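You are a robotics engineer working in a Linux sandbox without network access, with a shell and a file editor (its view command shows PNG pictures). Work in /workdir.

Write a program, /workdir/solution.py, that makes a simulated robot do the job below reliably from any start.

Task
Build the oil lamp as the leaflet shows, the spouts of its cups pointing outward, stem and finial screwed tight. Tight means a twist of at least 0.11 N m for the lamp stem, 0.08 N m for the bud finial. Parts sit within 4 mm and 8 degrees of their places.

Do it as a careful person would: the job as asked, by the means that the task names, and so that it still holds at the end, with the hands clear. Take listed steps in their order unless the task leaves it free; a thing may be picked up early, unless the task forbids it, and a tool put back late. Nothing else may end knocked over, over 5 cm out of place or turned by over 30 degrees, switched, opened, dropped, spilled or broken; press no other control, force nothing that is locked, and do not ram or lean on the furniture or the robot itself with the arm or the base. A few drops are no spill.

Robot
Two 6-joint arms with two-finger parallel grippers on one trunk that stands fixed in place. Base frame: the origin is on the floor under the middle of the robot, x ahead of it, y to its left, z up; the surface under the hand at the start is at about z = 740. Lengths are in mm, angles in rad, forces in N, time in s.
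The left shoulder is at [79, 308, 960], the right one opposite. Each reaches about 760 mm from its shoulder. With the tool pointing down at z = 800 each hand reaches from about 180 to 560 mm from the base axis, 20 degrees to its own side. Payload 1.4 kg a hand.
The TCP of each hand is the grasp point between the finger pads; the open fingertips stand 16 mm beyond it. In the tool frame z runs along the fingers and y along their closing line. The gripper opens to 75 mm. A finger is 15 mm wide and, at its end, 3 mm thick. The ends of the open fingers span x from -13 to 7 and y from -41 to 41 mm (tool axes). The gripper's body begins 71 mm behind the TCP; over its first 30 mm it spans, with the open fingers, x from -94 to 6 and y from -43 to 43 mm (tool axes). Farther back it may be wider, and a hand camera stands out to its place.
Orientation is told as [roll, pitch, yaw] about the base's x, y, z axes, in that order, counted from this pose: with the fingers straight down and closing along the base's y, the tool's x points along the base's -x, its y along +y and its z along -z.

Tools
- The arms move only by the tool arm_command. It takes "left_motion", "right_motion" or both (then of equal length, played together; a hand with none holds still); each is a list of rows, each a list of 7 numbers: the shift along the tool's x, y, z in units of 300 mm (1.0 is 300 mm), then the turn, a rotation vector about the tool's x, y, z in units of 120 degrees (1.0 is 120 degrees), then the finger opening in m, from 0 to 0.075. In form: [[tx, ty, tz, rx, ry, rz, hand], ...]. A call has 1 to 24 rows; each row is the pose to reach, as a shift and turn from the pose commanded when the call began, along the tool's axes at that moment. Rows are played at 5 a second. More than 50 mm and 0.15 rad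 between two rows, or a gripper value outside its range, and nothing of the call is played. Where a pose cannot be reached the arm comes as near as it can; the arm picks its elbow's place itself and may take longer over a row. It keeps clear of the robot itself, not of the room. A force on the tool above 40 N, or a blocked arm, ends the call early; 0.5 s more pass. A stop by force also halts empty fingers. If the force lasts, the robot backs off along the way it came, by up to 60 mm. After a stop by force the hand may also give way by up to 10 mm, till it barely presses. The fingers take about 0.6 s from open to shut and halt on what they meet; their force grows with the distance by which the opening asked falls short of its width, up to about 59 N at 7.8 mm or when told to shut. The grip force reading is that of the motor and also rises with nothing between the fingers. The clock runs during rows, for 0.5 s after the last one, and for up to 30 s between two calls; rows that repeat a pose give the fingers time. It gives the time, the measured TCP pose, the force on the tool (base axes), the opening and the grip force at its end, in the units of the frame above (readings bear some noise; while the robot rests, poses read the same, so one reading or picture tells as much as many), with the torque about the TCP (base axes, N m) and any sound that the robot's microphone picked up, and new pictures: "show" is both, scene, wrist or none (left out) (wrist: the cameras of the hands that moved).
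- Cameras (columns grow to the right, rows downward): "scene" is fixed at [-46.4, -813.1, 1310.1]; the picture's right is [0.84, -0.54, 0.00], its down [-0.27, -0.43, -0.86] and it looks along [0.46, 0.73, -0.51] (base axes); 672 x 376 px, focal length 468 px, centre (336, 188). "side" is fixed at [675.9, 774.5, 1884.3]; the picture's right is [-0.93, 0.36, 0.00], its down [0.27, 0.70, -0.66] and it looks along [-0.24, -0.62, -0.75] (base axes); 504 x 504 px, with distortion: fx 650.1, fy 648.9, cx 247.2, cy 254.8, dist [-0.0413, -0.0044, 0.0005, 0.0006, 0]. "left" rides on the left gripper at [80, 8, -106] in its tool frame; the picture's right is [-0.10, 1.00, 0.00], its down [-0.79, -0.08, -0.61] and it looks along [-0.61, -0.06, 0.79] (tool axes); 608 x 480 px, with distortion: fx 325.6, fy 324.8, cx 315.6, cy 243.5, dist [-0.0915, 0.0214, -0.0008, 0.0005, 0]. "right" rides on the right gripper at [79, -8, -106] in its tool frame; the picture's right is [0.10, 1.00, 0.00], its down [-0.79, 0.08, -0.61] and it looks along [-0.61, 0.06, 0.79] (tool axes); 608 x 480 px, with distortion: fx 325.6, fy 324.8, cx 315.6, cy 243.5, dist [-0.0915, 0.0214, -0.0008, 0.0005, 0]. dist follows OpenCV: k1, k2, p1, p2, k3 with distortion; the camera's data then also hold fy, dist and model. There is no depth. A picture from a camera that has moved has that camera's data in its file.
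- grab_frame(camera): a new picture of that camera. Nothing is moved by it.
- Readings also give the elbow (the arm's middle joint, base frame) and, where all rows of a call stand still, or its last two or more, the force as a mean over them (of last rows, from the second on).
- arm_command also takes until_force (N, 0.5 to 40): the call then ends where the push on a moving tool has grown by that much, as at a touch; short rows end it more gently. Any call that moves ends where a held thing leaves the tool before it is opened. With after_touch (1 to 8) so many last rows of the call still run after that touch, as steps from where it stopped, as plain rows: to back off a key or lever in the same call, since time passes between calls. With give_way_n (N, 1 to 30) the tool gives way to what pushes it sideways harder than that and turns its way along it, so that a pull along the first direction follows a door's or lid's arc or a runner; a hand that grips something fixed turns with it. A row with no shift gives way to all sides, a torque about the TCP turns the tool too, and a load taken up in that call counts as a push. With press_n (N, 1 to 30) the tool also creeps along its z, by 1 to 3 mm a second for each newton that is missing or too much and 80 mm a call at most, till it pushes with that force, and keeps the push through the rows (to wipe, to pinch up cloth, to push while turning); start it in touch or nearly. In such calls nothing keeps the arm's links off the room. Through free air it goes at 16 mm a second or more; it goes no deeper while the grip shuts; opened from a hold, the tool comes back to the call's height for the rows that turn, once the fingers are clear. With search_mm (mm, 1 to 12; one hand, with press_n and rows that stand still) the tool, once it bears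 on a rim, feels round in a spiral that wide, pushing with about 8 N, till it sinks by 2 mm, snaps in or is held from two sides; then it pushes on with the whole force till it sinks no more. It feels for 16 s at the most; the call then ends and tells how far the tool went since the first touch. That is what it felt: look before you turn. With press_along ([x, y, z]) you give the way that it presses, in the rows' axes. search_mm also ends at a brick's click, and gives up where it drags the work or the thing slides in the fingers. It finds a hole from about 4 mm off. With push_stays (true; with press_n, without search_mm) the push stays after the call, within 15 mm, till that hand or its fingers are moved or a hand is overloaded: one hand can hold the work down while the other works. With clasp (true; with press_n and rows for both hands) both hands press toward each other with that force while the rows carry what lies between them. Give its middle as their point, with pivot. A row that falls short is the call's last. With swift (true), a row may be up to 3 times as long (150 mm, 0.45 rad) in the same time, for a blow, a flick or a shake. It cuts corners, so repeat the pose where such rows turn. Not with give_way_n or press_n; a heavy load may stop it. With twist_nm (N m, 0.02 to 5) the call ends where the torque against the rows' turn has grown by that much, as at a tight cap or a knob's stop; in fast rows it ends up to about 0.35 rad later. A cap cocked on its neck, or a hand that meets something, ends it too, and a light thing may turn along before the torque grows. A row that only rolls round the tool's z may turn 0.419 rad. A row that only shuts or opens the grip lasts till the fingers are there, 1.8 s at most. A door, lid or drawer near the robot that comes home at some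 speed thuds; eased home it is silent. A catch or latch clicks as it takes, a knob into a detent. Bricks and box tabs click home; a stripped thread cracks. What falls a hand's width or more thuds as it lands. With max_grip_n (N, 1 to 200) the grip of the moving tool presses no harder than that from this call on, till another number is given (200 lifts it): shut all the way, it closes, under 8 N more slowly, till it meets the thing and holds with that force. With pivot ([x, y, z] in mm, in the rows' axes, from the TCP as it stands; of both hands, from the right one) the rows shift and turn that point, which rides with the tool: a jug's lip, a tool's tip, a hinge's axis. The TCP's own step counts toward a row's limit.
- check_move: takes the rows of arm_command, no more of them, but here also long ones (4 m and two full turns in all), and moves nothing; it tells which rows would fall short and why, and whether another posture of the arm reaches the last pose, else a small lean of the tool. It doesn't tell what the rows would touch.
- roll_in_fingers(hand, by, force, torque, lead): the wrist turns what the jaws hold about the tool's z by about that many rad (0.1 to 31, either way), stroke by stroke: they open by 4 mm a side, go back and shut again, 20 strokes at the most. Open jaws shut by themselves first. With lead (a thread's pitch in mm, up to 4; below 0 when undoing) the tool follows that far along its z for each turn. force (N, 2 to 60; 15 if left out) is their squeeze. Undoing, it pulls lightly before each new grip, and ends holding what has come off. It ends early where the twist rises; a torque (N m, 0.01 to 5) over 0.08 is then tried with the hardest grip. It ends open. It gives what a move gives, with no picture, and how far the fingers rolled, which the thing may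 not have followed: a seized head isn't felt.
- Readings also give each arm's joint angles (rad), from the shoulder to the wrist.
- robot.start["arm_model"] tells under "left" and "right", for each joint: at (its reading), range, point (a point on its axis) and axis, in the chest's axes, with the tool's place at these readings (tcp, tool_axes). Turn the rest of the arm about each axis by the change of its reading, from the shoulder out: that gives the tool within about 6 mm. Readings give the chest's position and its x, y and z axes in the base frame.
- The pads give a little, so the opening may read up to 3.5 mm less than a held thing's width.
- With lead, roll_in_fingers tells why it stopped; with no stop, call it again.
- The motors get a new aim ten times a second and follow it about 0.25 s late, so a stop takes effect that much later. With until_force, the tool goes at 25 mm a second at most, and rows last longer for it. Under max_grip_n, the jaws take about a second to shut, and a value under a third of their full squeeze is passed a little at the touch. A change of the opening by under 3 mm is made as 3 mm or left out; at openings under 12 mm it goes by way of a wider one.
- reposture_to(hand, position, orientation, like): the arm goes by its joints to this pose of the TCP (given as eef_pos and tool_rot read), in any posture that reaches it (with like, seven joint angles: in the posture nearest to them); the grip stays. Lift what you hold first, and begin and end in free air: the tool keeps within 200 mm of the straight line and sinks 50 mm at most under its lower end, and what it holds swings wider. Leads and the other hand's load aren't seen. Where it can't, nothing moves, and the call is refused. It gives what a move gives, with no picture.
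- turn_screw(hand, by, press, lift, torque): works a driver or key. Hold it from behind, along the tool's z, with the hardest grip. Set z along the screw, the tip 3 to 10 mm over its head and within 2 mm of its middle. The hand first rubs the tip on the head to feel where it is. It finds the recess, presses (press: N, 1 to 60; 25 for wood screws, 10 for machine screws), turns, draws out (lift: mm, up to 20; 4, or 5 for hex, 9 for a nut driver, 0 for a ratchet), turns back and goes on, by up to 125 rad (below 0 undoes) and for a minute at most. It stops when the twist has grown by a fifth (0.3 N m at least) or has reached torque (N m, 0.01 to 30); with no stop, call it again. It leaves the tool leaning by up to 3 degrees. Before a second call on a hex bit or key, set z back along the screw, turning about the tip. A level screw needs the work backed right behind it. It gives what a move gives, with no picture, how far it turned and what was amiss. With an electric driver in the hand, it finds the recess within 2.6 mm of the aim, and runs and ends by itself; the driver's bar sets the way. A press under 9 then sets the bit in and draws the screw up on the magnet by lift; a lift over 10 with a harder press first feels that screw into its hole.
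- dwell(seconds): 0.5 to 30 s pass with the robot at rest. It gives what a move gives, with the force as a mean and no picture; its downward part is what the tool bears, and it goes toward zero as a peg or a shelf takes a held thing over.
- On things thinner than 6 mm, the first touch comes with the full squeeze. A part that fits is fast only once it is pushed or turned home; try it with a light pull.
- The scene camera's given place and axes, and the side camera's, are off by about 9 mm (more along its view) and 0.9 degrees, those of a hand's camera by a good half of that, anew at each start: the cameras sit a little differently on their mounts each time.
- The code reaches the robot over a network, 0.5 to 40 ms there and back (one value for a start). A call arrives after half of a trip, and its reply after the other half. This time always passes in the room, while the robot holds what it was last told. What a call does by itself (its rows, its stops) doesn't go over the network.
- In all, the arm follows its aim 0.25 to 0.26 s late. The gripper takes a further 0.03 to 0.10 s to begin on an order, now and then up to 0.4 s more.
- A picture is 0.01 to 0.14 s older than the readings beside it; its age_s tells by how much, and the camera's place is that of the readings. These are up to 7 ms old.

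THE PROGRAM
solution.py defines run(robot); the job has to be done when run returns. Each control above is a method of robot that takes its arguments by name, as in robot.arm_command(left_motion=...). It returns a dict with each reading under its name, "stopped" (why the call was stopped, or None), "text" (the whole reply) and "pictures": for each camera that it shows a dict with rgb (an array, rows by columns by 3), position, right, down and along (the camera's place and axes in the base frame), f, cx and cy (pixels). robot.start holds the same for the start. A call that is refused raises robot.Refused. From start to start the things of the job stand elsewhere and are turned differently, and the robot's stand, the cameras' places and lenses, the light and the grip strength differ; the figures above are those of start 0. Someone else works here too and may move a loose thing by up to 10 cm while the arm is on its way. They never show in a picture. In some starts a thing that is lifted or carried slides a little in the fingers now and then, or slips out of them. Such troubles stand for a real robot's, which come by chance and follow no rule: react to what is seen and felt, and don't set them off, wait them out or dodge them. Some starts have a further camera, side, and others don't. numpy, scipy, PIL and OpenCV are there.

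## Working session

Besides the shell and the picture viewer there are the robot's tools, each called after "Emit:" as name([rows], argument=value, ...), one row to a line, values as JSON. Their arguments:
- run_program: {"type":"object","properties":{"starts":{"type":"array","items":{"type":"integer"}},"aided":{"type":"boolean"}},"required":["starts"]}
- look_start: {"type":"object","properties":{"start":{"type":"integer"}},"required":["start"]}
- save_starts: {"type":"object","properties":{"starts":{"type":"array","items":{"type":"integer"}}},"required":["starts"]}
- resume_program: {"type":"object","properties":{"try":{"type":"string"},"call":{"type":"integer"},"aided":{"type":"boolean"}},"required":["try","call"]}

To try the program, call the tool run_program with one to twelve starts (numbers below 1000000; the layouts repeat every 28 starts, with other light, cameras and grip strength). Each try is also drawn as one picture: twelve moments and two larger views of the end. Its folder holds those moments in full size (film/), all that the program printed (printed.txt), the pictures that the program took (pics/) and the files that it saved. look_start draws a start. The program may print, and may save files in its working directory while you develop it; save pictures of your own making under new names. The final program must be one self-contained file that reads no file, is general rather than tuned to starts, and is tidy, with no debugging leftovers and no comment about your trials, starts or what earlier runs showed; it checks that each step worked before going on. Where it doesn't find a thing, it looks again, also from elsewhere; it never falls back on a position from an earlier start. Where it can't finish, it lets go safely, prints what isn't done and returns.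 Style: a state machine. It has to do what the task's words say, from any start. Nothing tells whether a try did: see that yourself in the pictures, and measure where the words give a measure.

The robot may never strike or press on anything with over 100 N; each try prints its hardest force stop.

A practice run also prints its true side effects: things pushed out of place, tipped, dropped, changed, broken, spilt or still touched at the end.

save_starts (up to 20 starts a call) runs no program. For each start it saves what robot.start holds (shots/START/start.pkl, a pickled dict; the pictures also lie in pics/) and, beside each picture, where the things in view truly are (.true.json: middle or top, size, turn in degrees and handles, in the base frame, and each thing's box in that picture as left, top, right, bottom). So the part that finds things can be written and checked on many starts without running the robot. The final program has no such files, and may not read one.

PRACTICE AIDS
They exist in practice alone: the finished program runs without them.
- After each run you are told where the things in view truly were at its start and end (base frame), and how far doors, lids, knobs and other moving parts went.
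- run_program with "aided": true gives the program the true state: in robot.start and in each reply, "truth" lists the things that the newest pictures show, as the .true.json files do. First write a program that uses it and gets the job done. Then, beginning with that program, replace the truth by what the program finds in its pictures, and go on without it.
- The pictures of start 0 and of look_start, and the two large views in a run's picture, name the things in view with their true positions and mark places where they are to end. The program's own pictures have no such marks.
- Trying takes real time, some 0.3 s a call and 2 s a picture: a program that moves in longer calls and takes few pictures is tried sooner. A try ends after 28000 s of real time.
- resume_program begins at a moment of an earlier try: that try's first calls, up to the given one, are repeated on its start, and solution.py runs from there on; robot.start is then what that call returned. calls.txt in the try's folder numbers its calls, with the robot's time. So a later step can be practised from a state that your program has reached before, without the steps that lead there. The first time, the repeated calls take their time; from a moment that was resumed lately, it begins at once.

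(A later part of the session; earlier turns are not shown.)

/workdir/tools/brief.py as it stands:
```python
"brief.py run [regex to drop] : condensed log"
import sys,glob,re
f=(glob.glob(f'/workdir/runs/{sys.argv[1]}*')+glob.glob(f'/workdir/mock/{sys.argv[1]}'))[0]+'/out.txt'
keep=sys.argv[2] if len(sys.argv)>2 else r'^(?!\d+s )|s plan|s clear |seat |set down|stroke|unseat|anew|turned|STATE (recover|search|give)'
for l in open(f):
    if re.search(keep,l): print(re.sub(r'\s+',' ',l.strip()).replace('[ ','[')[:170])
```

Emit:
run_program(starts=[28,31,35,43,54,75])

```text
start 28: the program ran to its end; ended at 1452 s after 921 calls; force stops 0; side effects: none; picture: runs/037_start28/film.png
truly, at the start (base frame, mm): lamp arm middle [404.0, 234.0, 780.0], turned 0.0 degrees; oil cup middle [233.0, -79.0, 762.0], turned -35.0 degrees; lamp arm middle [404.0, 192.0, 780.0], turned 0.0 degrees; oil cup middle [538.0, -293.0, 754.0], turned 128.0 degrees; lamp arm middle [404.0, 150.0, 780.0], turned 0.0 degrees; oil cup middle [286.0, -332.0, 762.0], turned -45.0 degrees; lamp arm middle [404.0, 108.0, 780.0], turned 0.0 degrees; oil cup middle [263.0, -208.0, 762.0], turned 173.0 degrees; lamp arm middle [404.0, 66.0, 780.0], turned 0.0 degrees; oil cup middle [391.0, -331.0, 762.0], turned 112.0 degrees; locking collar middle [301.0, 123.0, 757.0], turned 175.0 degrees; top dish middle [453.0, -438.0, 761.0], turned -117.0 degrees; lamp stem middle [521.0, -118.0, 758.0], turned -89.0 degrees; bud finial middle [349.0, -474.0, 758.0], turned -115.0 degrees; oil lamp base middle [375.0, -100.0, 805.0], turned -90.0 degrees; red pill case middle [280.0, 525.0, 749.0], turned 90.0 degrees
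truly, at the end (base frame, mm): lamp arm middle [377.0, -157.0, 821.0], turned -98.0 degrees; oil cup middle [371.0, -194.0, 844.0], turned -99.0 degrees; lamp arm middle [327.0, -108.0, 821.0], turned -170.0 degrees; oil cup middle [290.0, -114.0, 844.0], turned -170.0 degrees; lamp arm middle [438.0, -124.0, 821.0], turned -26.0 degrees; oil cup middle [472.0, -141.0, 844.0], turned -26.0 degrees; lamp arm middle [358.0, -46.0, 821.0], turned 118.0 degrees; oil cup middle [453.0, -28.0, 844.0], turned 46.0 degrees; lamp arm middle [426.0, -56.0, 821.0], turned 46.0 degrees; oil cup middle [340.0, -12.0, 844.0], turned 118.0 degrees; locking collar middle [384.0, -98.0, 844.0], turned -112.0 degrees; top dish middle [385.0, -99.0, 920.0], turned -148.0 degrees; lamp stem middle [385.0, -98.0, 897.0], turned -148.0 degrees; bud finial middle [385.0, -98.0, 954.0], turned 123.0 degrees; red pill case middle [280.0, 525.0, 749.0], turned 90.0 degrees; brown mailer right front ear middle [246.0, 675.0, 741.0], turned to -0.0 degrees (shut 90.0, open 0.0)
truly, parts that move: brown mailer right inner wall turns from 90 (shut) to 0 (open) degrees: 0 at the start, 0 to 0 on the way, 0 at the end; brown mailer right front ear turns from 90 (shut) to 0 (open) degrees: -0 at the start, -0 to -0 on the way, -0 at the end

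start 31: the program ran to its end; ended at 1604 s after 1030 calls; force stops 0; side effects: none; picture: runs/037_start31/film.png
truly, at the start (base frame, mm): lamp arm middle [504.0, 384.0, 780.0], turned 0.0 degrees; oil cup middle [395.0, 185.0, 762.0], turned 12.0 degrees; lamp arm middle [504.0, 342.0, 780.0], turned 0.0 degrees; oil cup middle [375.0, -347.0, 753.0], turned -82.0 degrees; lamp arm middle [504.0, 300.0, 780.0], turned 0.0 degrees; oil cup middle [655.0, -85.0, 757.0], turned -94.0 degrees; lamp arm middle [504.0, 258.0, 780.0], turned 0.0 degrees; oil cup middle [602.0, 47.0, 762.0], turned -31.0 degrees; lamp arm middle [504.0, 216.0, 780.0], turned 0.0 degrees; oil cup middle [436.0, -147.0, 762.0], turned 164.0 degrees; locking collar middle [650.0, 152.0, 753.0], turned -104.0 degrees; top dish middle [484.0, -344.0, 755.0], turned -65.0 degrees; lamp stem middle [319.0, 27.0, 760.0], turned -14.0 degrees; bud finial middle [500.0, -166.0, 760.0], turned -139.0 degrees; oil lamp base middle [475.0, 50.0, 805.0], turned -90.0 degrees; red felt board middle [465.0, 50.0, 762.0], turned -90.0 degrees
truly, at the end (base frame, mm): lamp arm middle [432.0, 49.0, 821.0], turned 26.0 degrees; oil cup middle [365.0, 119.0, 844.0], turned 98.0 degrees; lamp arm middle [370.0, 82.0, 821.0], turned 98.0 degrees; oil cup middle [283.0, 40.0, 844.0], turned 170.0 degrees; lamp arm middle [351.0, -29.0, 821.0], turned -118.0 degrees; oil cup middle [446.0, -46.0, 844.0], turned -46.0 degrees; lamp arm middle [420.0, -19.0, 821.0], turned -46.0 degrees; oil cup middle [334.0, -62.0, 844.0], turned -118.0 degrees; lamp arm middle [320.0, 33.0, 821.0], turned 170.0 degrees; oil cup middle [466.0, 66.0, 844.0], turned 26.0 degrees; locking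 collar middle [379.0, 24.0, 844.0], turned 113.0 degrees; top dish middle [378.0, 23.0, 920.0], turned -112.0 degrees; lamp stem middle [379.0, 23.0, 897.0], turned 79.0 degrees; bud finial middle [379.0, 23.0, 954.0], turned 113.0 degrees; red pill case middle [380.0, 675.0, 749.0], turned 90.0 degrees; brass paperweight middle [470.0, 675.0, 748.0], turned 100.0 degrees

start 35: the program ran to its end; ended at 1500 s after 919 calls; force stops 0; side effects: none; picture: runs/037_start35/film.png
truly, at the start (base frame, mm): lamp arm middle [454.0, 334.0, 780.0], turned 0.0 degrees; oil cup middle [424.0, -111.0, 762.0], turned -179.0 degrees; lamp arm middle [454.0, 292.0, 780.0], turned 0.0 degrees; oil cup middle [306.0, 3.0, 762.0], turned 115.0 degrees; lamp arm middle [454.0, 250.0, 780.0], turned 0.0 degrees; oil cup middle [320.0, -194.0, 762.0], turned 16.0 degrees; lamp arm middle [454.0, 208.0, 780.0], turned 0.0 degrees; oil cup middle [595.0, -176.0, 757.0], turned -98.0 degrees; lamp arm middle [454.0, 166.0, 780.0], turned 0.0 degrees; oil cup middle [384.0, -315.0, 762.0], turned -172.0 degrees; locking collar middle [593.0, 129.0, 753.0], turned -69.0 degrees; top dish middle [552.0, -333.0, 761.0], turned 17.0 degrees; lamp stem middle [303.0, 242.0, 760.0], turned 103.0 degrees; bud finial middle [522.0, 115.0, 760.0], turned -98.0 degrees; oil lamp base middle [425.0, 0.0, 805.0], turned -90.0 degrees; red felt board middle [415.0, 0.0, 762.0], turned -90.0 degrees
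truly, at the end (base frame, mm): lamp arm middle [301.0, 69.0, 821.0], turned 108.0 degrees; oil cup middle [222.0, 12.0, 844.0], turned -180.0 degrees; lamp arm middle [367.0, 47.0, 821.0], turned 36.0 degrees; oil cup middle [398.0, 70.0, 844.0], turned 36.0 degrees; lamp arm middle [301.0, -44.0, 821.0], turned -108.0 degrees; oil cup middle [289.0, -79.0, 844.0], turned -108.0 degrees; lamp arm middle [367.0, -22.0, 821.0], turned -36.0 degrees; oil cup middle [398.0, -44.0, 844.0], turned -37.0 degrees; lamp arm middle [260.0, 13.0, 821.0], turned -180.0 degrees; oil cup middle [289.0, 105.0, 844.0], turned 108.0 degrees; locking collar middle [319.0, 13.0, 844.0], turned -147.0 degrees; top dish middle [319.0, 13.0, 920.0], turned 74.0 degrees; lamp stem middle [319.0, 13.0, 897.0], turned 31.0 degrees; bud finial middle [319.0, 13.0, 954.0], turned 62.0 degrees; red pill case middle [330.0, 625.0, 749.0], turned 90.0 degrees; brass paperweight middle [420.0, 625.0, 748.0], turned 100.0 degrees

start 43: the program ran to its end; ended at 1108 s after 755 calls; force stops 0; side effects: none; picture: runs/037_start43/film.png
truly, at the start (base frame, mm): lamp arm middle [504.0, 384.0, 780.0], turned 0.0 degrees; oil cup middle [305.0, -346.0, 753.0], turned -146.0 degrees; lamp arm middle [504.0, 342.0, 780.0], turned 0.0 degrees; oil cup middle [434.0, -322.0, 762.0], turned -81.0 degrees; lamp arm middle [504.0, 300.0, 780.0], turned 0.0 degrees; oil cup middle [469.0, -188.0, 762.0], turned 127.0 degrees; lamp arm middle [504.0, 258.0, 780.0], turned 0.0 degrees; oil cup middle [601.0, -155.0, 762.0], turned 170.0 degrees; lamp arm middle [504.0, 216.0, 780.0], turned 0.0 degrees; oil cup middle [340.0, -24.0, 762.0], turned 92.0 degrees; locking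 collar middle [599.0, 38.0, 757.0], turned 73.0 degrees; top dish middle [636.0, -272.0, 758.0], turned -120.0 degrees; lamp stem middle [392.0, 248.0, 760.0], turned 73.0 degrees; bud finial middle [479.0, -101.0, 760.0], turned -37.0 degrees; red pill case middle [380.0, 675.0, 749.0], turned 90.0 degrees; brass paperweight middle [470.0, 675.0, 748.0], turned 100.0 degrees
truly, at the end (base frame, mm): lamp arm middle [324.0, 79.0, 821.0], turned 141.0 degrees; oil cup middle [467.0, 36.0, 844.0], turned -4.0 degrees; lamp arm middle [429.0, 38.0, 821.0], turned -3.0 degrees; oil cup middle [394.0, -52.0, 844.0], turned -76.0 degrees; lamp arm middle [320.0, 9.0, 821.0], turned -147.0 degrees; oil cup middle [288.0, -11.0, 844.0], turned -148.0 degrees; lamp arm middle [385.0, -16.0, 821.0], turned -75.0 degrees; oil cup middle [295.0, 102.0, 844.0], turned 141.0 degrees; lamp arm middle [391.0, 96.0, 821.0], turned 69.0 degrees; oil cup middle [405.0, 132.0, 844.0], turned 69.0 degrees; locking collar middle [370.0, 42.0, 844.0], turned 63.0 degrees; top dish middle [638.0, -271.0, 757.0], turned -130.0 degrees; lamp stem middle [370.0, 41.0, 897.0], turned 62.0 degrees; bud finial middle [479.0, -101.0, 760.0], turned -37.0 degrees; red pill case middle [380.0, 675.0, 749.0], turned 90.0 degrees; brass paperweight middle [470.0, 675.0, 748.0], turned 100.0 degrees

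start 54: the program ran to its end; ended at 1018 s after 679 calls; force stops 0; side effects: none; picture: runs/037_start54/film.png
truly, at the start (base frame, mm): lamp arm middle [554.0, 334.0, 780.0], turned 0.0 degrees; oil cup middle [704.0, -191.0, 756.0], turned -89.0 degrees; lamp arm middle [554.0, 292.0, 780.0], turned 0.0 degrees; oil cup middle [374.0, 42.0, 762.0], turned 146.0 degrees; lamp arm middle [554.0, 250.0, 780.0], turned 0.0 degrees; oil cup middle [635.0, -97.0, 762.0], turned 18.0 degrees; lamp arm middle [554.0, 208.0, 780.0], turned 0.0 degrees; oil cup middle [416.0, -388.0, 753.0], turned 22.0 degrees; lamp arm middle [554.0, 166.0, 780.0], turned 0.0 degrees; oil cup middle [686.0, -354.0, 758.0], turned -149.0 degrees; locking collar middle [468.0, 181.0, 757.0], turned 87.0 degrees; top dish middle [509.0, -155.0, 761.0], turned 34.0 degrees; lamp stem middle [379.0, 172.0, 760.0], turned 54.0 degrees; bud finial middle [497.0, -253.0, 760.0], turned 168.0 degrees; red pill case middle [430.0, 625.0, 749.0], turned 90.0 degrees; brass paperweight middle [520.0, 625.0, 748.0], turned 100.0 degrees
truly, at the end (base frame, mm): lamp arm middle [456.0, 99.0, 821.0], turned 67.0 degrees; oil cup middle [704.0, -191.0, 756.0], turned -89.0 degrees; lamp arm middle [382.0, 14.0, 821.0], turned -149.0 degrees; oil cup middle [350.0, -5.0, 844.0], turned -149.0 degrees; lamp arm middle [388.0, 84.0, 821.0], turned 139.0 degrees; oil cup middle [529.0, 37.0, 844.0], turned -4.0 degrees; lamp arm middle [491.0, 40.0, 821.0], turned -5.0 degrees; oil cup middle [455.0, -49.0, 844.0], turned -78.0 degrees; lamp arm middle [446.0, -13.0, 821.0], turned -77.0 degrees; oil cup middle [686.0, -354.0, 758.0], turned -149.0 degrees; locking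 collar middle [432.0, 45.0, 844.0], turned -14.0 degrees; top dish middle [509.0, -155.0, 761.0], turned 34.0 degrees; lamp stem middle [432.0, 45.0, 897.0], turned 46.0 degrees; bud finial middle [497.0, -253.0, 760.0], turned 168.0 degrees; red pill case middle [430.0, 625.0, 749.0], turned 90.0 degrees; brown mailer right front ear middle [396.0, 775.0, 741.0], turned to -0.0 degrees (shut 90.0, open 0.0)
truly, parts that move: brown mailer right front ear turns from 90 (shut) to 0 (open) degrees: -0 at the start, -0 to -0 on the way, -0 at the end

start 75: the program ran to its end; ended at 863 s after 569 calls; force stops 1, the hardest at 40 N; side effects: none; picture: runs/037_start75/film.png
truly, at the start (base frame, mm): lamp arm middle [699.0, -156.0, 780.0], turned -45.0 degrees; oil cup middle [171.0, -662.0, 754.0], turned -59.0 degrees; lamp arm middle [669.0, -185.0, 780.0], turned -45.0 degrees; oil cup middle [487.0, -475.0, 762.0], turned -136.0 degrees; lamp arm middle [639.0, -215.0, 780.0], turned -45.0 degrees; oil cup middle [94.0, -529.0, 762.0], turned -154.0 degrees; lamp arm middle [610.0, -245.0, 780.0], turned -45.0 degrees; oil cup middle [223.0, -408.0, 762.0], turned -139.0 degrees; lamp arm middle [580.0, -274.0, 780.0], turned -45.0 degrees; oil cup middle [277.0, -309.0, 762.0], turned -53.0 degrees; locking collar middle [571.0, -65.0, 757.0], turned 12.0 degrees; top dish middle [287.0, -618.0, 761.0], turned -145.0 degrees; lamp stem middle [555.0, -499.0, 754.0], turned -15.0 degrees; bud finial middle [232.0, -692.0, 758.0], turned -121.0 degrees; oil lamp base middle [442.0, -371.0, 805.0], turned -135.0 degrees; red felt board middle [435.0, -364.0, 762.0], turned -135.0 degrees
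truly, at the end (base frame, mm): lamp arm middle [405.0, -415.0, 821.0], turned -122.0 degrees; oil cup middle [171.0, -662.0, 754.0], turned -59.0 degrees; lamp arm middle [378.0, -351.0, 821.0], turned 166.0 degrees; oil cup middle [273.0, -495.0, 762.0], turned 105.0 degrees; lamp arm middle [474.0, -410.0, 821.0], turned -50.0 degrees; oil cup middle [94.0, -529.0, 762.0], turned -154.0 degrees; lamp arm middle [490.0, -342.0, 821.0], turned 22.0 degrees; oil cup middle [223.0, -408.0, 762.0], turned -139.0 degrees; lamp arm middle [431.0, -306.0, 821.0], turned 94.0 degrees; oil cup middle [277.0, -309.0, 762.0], turned -53.0 degrees; locking collar middle [437.0, -365.0, 844.0], turned 30.0 degrees; top dish middle [287.0, -618.0, 761.0], turned -145.0 degrees; lamp stem middle [190.0, -80.0, 57.0], turned 87.0 degrees; bud finial middle [236.0, -695.0, 758.0], turned -80.0 degrees; oil lamp base middle [436.0, -365.0, 805.0], turned -68.0 degrees; red felt board middle [435.0, -364.0, 762.0], turned -135.0 degrees
```

```bash
cd /workdir; R='^(?!\d+s )|s plan|s clear |set down|unseat|anew|turned|STATE (recover|search|give)|replan|at grasp|grip |part#|gone'; python tools/brief.py 037_start43 "$R" | awk '/plan dish/{f=1} f' | head -70
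```

```text
95s plan dish [628.77 -272.63 755.48] right False 0.00 2.45 0.01 0.19 0.00
98s anew#291 dish 0.37 [622.07 -270.83 754.88] 20.45
pick: the dish is not where it was
98s STATE recover
102s STATE search
103s part#299 dish 0.19 [673.13 -274.55 753. ] 0.20 179.28 3814.85
103s part#301 dish 0.42 [629.57 -272.74 754.93] 17.66 176.90 3504.53
103s plan dish [629.57 -272.74 754.93] right False 0.00 2.80 0.40 0.18 0.00
106s anew#304 dish 0.15 [597.03 -295.63 765.57] 21.23
pick: the dish is not where it was
106s STATE recover
109s STATE search
110s part#312 dish 0.19 [645.02 -277.31 750.49] 0.59 -179.46 3307.53
110s part#314 dish 0.42 [629.79 -273.12 755.26] 17.85 177.13 3485.75
110s plan dish [629.79 -273.12 755.26] right False 0.00 3.43 1.02 0.18 0.00
113s anew#317 dish 0.14 [589.31 -277.73 766.21] 18.57
pick: the dish is not where it was
113s STATE recover
116s STATE search
116s part#325 dish 0.18 [706.49 -280.73 750.69] 0.57 178.72 4658.67
116s part#327 dish 0.46 [623.48 -273.13 751.92] 22.35 -178.69 4107.96
117s plan dish [623.48 -273.13 751.92] right False 0.00 4.33 1.93 0.18 0.00
119s anew#330 dish 0.36 [617.51 -277.12 758.39] 21.51
119s at grasp [-12.44 -1.73 -5.15][0.37 -1.68 -0.22] [-3.5, 0.2, 0.6]
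119s grip 0.00
pick: the fingers missed the dish
119s STATE recover
122s plan dish [624.42 -270.26 752.81] right False 0.00 4.03 1.63 0.18 0.00
124s anew#340 dish 0.25 [617.94 -265.54 763.3 ] 20.89
pick: the dish is not where it was
124s STATE recover
128s STATE search
128s part#348 dish 0.22 [663.22 -271.92 751.34] 3.01 -179.67 3523.45
128s part#350 dish 0.44 [631.38 -272.01 755.5 ] 17.54 179.92 3587.08
129s plan dish [631.38 -272.01 755.5 ] right False 0.00 4.25 1.85 0.18 0.00
130s anew#353 dish 0.36 [627.3 -269.03 756.18] 18.94
pick: the dish is not where it was
130s STATE recover
134s STATE search
134s part#361 dish 0.31 [644.65 -272.19 751.11] 15.12 176.34 3386.87
134s part#363 dish 0.42 [632.76 -272.06 754.54] 16.77 177.52 3533.09
135s plan dish [632.76 -272.06 754.54] right False 0.00 4.42 2.02 0.18 0.00
137s anew#366 finial 0.22 [579.22 -260.98 761.73] 92.26
pick: the dish is not where it was
137s STATE give_up
Not done: 1 x dish not fitted; 1 x finial not fitted
REAL 668.3299899101257
```

```bash
cd /workdir; R='^(?!\d+s )|s plan|s clear |set down|unseat|anew|turned|STATE (recover|search|give)|replan|part#|gone'; python tools/brief.py 037_start54 "$R" | grep -v "plan arm" | head -90
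```

```text
17s part#19 cup 0.69 [356.15 38.22 762.95] 0.25 -179.67 1127.43
17s part#20 collar 0.66 [456.34 175.89 755.49] 0.09 179.63 1425.50
18s part#21 cup 0.09 [350.45 165.41 762.95] 62.65 160.02 336.52
18s part#24 dish 0.66 [493.95 -166.09 766.54] 1.06 179.92 4855.77
18s part#25 finial 0.47 [479.7 -268.95 760.71] 89.57 80.36 588.00
20s part#30 cup 0.51 [682.25 -201.29 754.8 ] 61.16 -95.78 1139.01
20s part#31 cup 0.59 [618.61 -105.76 758. ] 0.65 18.50 1243.07
21s part#33 cup 0.65 [390. -396.44 753.66] 0.84 19.71 1493.39
22s part#35 arm 0.19 [471.64 -141.95 756.25] 77.91 11.64 521.62
22s part#36 finial 0.52 [474.52 -257.46 756.31] 90.08 -84.04 288.22
23s part#38 stem 0.55 [365.6 173.67 759.71] 92.02 151.47 1210.14
24s part#40 cup 0.48 [662.95 -361.23 753.16] 74.19 83.11 1110.06
25s clear cup [356.15 38.22 762.95] 0.00 inf 2.01
25s replan [0.99 3.73 2.68][-0.37 0.72 35.63] 0.00 0.00
26s clear cup [355.4 43.4 760.27] 0.00 inf 2.01
29s anew#44 cup 0.43 [357.74 37.3 761.93] 0.35
30s set down cup left [398.16 -213.69 749. ] 0.00 0.13 46
32s anew#49 stem 0.32 [442.35 -258.8 757.2 ] 95.34
lay_down: the cup is not where it was
32s STATE recover
34s clear stem [365.6 173.67 759.71] 0.00 9.42 4.59
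36s anew#53 stem 0.52 [363.3 168.83 758.65] 91.59
37s set down stem left [428.85 244.09 762.58] 92.70 2.66 64
39s turned 0.00 [-115.37 53.5 0. ] 1.24 [-99.05 45.78 1.04]
49s turned 78.00 [2.91 -0.15 -0. ] 67.70 [6.7 0.79 2.16]
52s plan collar [456.34 175.89 755.49] left True 0.00 0.45 0.00 0.01 0.00
54s plan stem [427.44 293.37 759.16] left True 0.00 2.07 0.00 0.09 0.00
65s plan cup [390. -396.44 753.66] right True 0.00 0.06 0.00 0.00 0.00
67s anew#165 cup 0.52 [390.45 -395.86 749.78] 2.11
70s plan cup [618.61 -105.76 758. ] right True 0.00 1.63 0.00 0.00 0.00
72s anew#182 cup 0.41 [606.78 -108.06 767.14] 30.00
75s plan cup [662.95 -361.23 753.16] right False 0.00 3.13 inf 0.00 0.13
77s anew#203 finial 0.22 [640.63 -364.59 761.94] 99.11
pick: the cup is not where it was
77s STATE recover
79s STATE search
80s part#208 cup 0.47 [662.63 -364.92 751.06] 56.88 -62.48 945.96
81s part#216 cup 0.53 [398.77 -210.8 761.75] 0.40 118.65 1175.98
81s plan cup [398.77 -210.8 761.75] right True 0.00 0.18 0.00 0.00 0.00
85s plan cup [662.63 -364.92 751.06] right False 0.00 3.00 0.68 0.00 0.00
87s anew#233 finial 0.21 [654.53 -368.46 757.05] 89.31
pick: the cup is not where it was
87s STATE recover
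90s STATE search
91s part#239 cup 0.45 [663.44 -362.85 748.87] 57.45 61.35 953.63
93s plan cup [682.25 -201.29 754.8 ] right False 0.00 3.50 1.73 0.00 0.24
95s anew#242 cup 0.21 [675.48 -195.8 756.82] 29.96
95s replan [10.49 2.33 21.88][-143.93 -36.01 36.96] 0.03 inf
97s plan cup [663.44 -362.85 748.87] right False 0.00 4.00 1.73 0.00 0.02
99s anew#244 finial 0.20 [655.3 -370.97 756.35] 90.10
pick: the cup is not where it was
99s STATE recover
102s STATE search
103s part#250 cup 0.45 [664.14 -362.74 749.43] 57.83 61.32 961.06
105s plan cup [664.14 -362.74 749.43] right False 0.00 4.26 2.80 0.00 0.24
106s anew#253 finial 0.32 [627.21 -379.86 763.36] 78.48
pick: the cup is not where it was
106s STATE recover
109s STATE search
111s part#259 cup 0.46 [663.03 -362.65 749.56] 57.31 61.14 946.34
113s plan cup [663.03 -362.65 749.56] right False 0.00 4.31 2.71 0.00 0.40
115s anew#262 cup 0.25 [640.2 -353.31 760.23] 27.01
pick: the cup is not where it was
115s STATE recover
118s STATE search
119s part#268 cup 0.44 [662.81 -362.4 750.49] 56.97 60.84 954.59
121s plan cup [662.81 -362.4 750.49] right False 0.00 4.48 2.70 0.00 0.19
123s anew#271 finial 0.23 [638.52 -364.65 763.65] 80.65
pick: the cup is not where it was
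123s STATE recover
126s STATE search
127s part#277 cup 0.42 [663.11 -367.74 748.87] 58.89 -63.28 952.41
129s plan cup [681.9 -190.37 744.6 ] right False 0.00 4.64 2.93 0.00 0.01
130s anew#280 cup 0.42 [664.45 -198.21 755.99] 27.91
130s replan [-1.53 1.65 0.45][16.08 -0.42 -2.38] 1.64 inf
132s plan cup [683.67 -192.01 744.79] right False 0.00 4.00 2.93 0.00 0.01
134s anew#282 cup 0.43 [671.15 -202.8 755.16] 24.70
134s replan [1.8 5.25 14.5 ][119.08 0.94 -18.95] 1.00 inf
136s plan cup [683.19 -200.68 746.59] right False 0.00 4.34 2.93 0.00 0.00
pick: the cup is not where it was
136s STATE give_up
Not done: 2 x cup not fitted; 1 x dish not fitted; 1 x finial not fitted
REAL 623.315571308136
```

```bash
cd /workdir; R='^(?!\d+s )|s plan|s clear |set down|unseat|anew|turned|STATE (recover|search|give)|replan|part#|gone|errors|s down'; python tools/brief.py 037_start75 "$R" | head -70
```

```text
5s errors right [-0.0, 0.05, -0.21, 0.37, 0.38, 2.44] [0.79 -3.73 15.19][0.11 -0.12 0.45] [0.01 -0.03 0.43 0.02] [442.27 -371.09 26.65]
12s errors left [-0.67, 1.11, 0.07, 2.87, 3.0, -3.88] [-0.82 -3.84 8.06][-0.2 0.12 0.16] [-0. -0.02 0.27 0.02] [442.74 -364.57 27.62]
14s part#15 collar 0.65 [563.77 -52.58 754.62] 0.51 -178.38 1236.36
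15s part#23 dish 0.60 [289.63 -617.25 763.38] 0.64 179.28 3991.86
15s part#24 cup 0.11 [234.84 -392.96 764.42] 63.44 102.11 283.77
16s part#26 cup 0.67 [487.9 -468.85 763.88] 1.05 -141.52 2950.74
17s part#27 stem 0.54 [557.81 -491.91 752.42] 104.15 161.77 1312.38
17s part#29 cup 0.46 [175.82 -663.37 759.72] 63.69 -7.88 818.03
18s part#30 finial 0.34 [238.57 -701.14 750.11] 73.54 68.91 694.12
19s part#32 cup 0.67 [224.02 -403. 763.21] 0.85 -138.06 1609.89
20s part#33 finial 0.36 [293.02 -300.01 759.82] 87.61 78.02 379.70
21s part#35 cup 0.61 [278.09 -303.01 760.48] 2.09 -52.28 944.63
24s part#37 cup 0.64 [97.04 -530.97 765.87] 1.22 -154.16 1385.06
25s part#38 finial 0.54 [235.91 -695.22 761.16] 65.92 166.04 646.67
26s clear cup [487.9 -468.85 763.88] 0.03 inf 2.03
27s set down cup right [275.43 -497.31 749. ] 0.00 0.11 41
27s down [0.61 -0.61 1.17][0.2 -0.18 -0.32] [-2.0, 1.0, 9.5]
28s plan arm [579.33 -265.73 779.38] right True 0.00 0.33 0.01 0.18 0.00
29s plan arm [609.3 -235.83 778.91] right True 0.00 1.05 0.02 0.18 0.00
31s plan arm [638.95 -205.89 779.09] right False 0.00 2.76 0.02 0.18 0.00
32s set down arm right [485.54 -137.39 765.3 ] 10.00 0.25 13
33s down [2.56 1.53 -2.03][0.12 -0.43 -0.2 ] [-0.9, -0.6, 4.4]
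33s plan arm [530.59 -135.58 764.11] right True 0.00 0.18 0.00 0.18 0.00
35s plan arm [667.65 -176.27 780.08] right False 0.00 3.30 0.02 0.24 0.00
37s set down arm right [216.98 -509.76 765.3 ] 10.00 1.27 14
37s down [-1.74 4.58 0.7 ][1.76 0.22 0.89] [-1.6, 2.1, 9.1]
37s plan arm [203.2 -544.39 767.88] right True 0.00 0.25 0.01 0.24 0.00
40s plan arm [697. -146.56 780.41] right False 0.00 5.07 0.08 2.50 0.00
pick: the arm is not where it was
40s STATE recover
43s plan arm [696.96 -143.21 777.55] right False 0.00 6.18 1.17 2.50 0.00
44s set down arm right [505.33 -103.11 765.3 ] 10.00 2.70 15
45s down [0.06 -1.64 -2.39][-0.04 0.04 -0.02] [-4.0, -2.1, 4.6]
45s plan arm [523. -135.25 765.64] right True 72.00 1.65 0.00 2.50 0.00
47s turned 78.00 [0.9 -0.44 0. ] 67.05 [-6.75 3.46 0.97]
47s plan arm [523. -135.25 765.64] right True 0.00 0.45 0.00 0.44 0.00
49s plan collar [563.77 -52.58 754.62] right True 0.00 0.86 0.00 0.00 0.00
pick: the fingers missed the collar
49s STATE recover
52s plan collar [567.92 -56.89 756.46] right True 0.00 0.72 0.00 0.00 0.00
55s plan stem [557.81 -491.91 752.42] right False 0.00 8.69 inf 0.00 0.25
57s anew#149 finial 0.29 [532.78 -489.32 761.74] 90.45
59s set down stem right [243.45 -556.91 762.58] 92.70 3.84 65
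59s down [-1.47 -1.22 -1.47][-0.51 -0.17 -0.4 ] [-0.5, 2.9, 9.0]
61s anew#154 finial 0.32 [213.69 -571.94 763.1 ] 79.21
63s plan stem [208.36 -574.81 764.05] right False 0.00 3.00 0.00 0.00 0.01
64s set down stem right [547.36 -162.04 762.58] 92.70 2.38 65
65s down [0.48 6.76 2.04][-0.12 -0.33 1.39] [0.3, 0.2, 5.5]
68s anew#160 finial 0.32 [527.15 -140.6 755.74] 91.01
68s plan stem [519.2 -125.24 762.14] right True 0.00 1.68 0.03 0.00 0.00
mount: stopped in row 5 (right hand): the force on the tool passed its limit at 40 N (the readings are from after the stop); the commanded pose is now the measured one
69s STATE recover
mount: the stem may not sit in its place
73s STATE recover
75s unseated#181 0.04 [3.53 4.91 2. ][1.17 -5.82 -0.82]
recover: the stem does not sit in its place
75s STATE recover
78s STATE search
not found: stem
80s STATE search
82s gone#211 cup [224.02 -403. 763.21]
83s part#214 cup 0.72 [222.57 -399.52 762.02] 0.37 -164.52 1216.63
not found: stem
94s STATE search
not found: stem
114s STATE give_up
Not done: 1 x stem not fitted; 5 x cup not fitted; 1 x dish not fitted; 1 x finial not fitted
REAL 515.5551714897156
```

```bash
cd /workdir; ls; wc -l src/*; ls runs | tail -20
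```

```text
data
dev
mock
pics
runs
shots
solution.py
src
start0
sub.py
tmp
tools
   101 src/10_geometry.py
    14 src/15_dev.py
   113 src/20_mesh.py
    62 src/25_parts.py
   117 src/27_kinds.py
   230 src/30_vision.py
   285 src/40_hand.py
   179 src/50_bench.py
   375 src/55_looking.py
   235 src/60_handling.py
   263 src/70_fitting.py
   291 src/80_states.py
  2265 total
032_start0
032_start12
032_start18
032_start5
033_start27
033_start5
034_start27
034_start5
035_start27
035_start5
036_start29
036_start33
036_start47
036_start55
037_start28
037_start31
037_start35
037_start43
037_start54
037_start75
```

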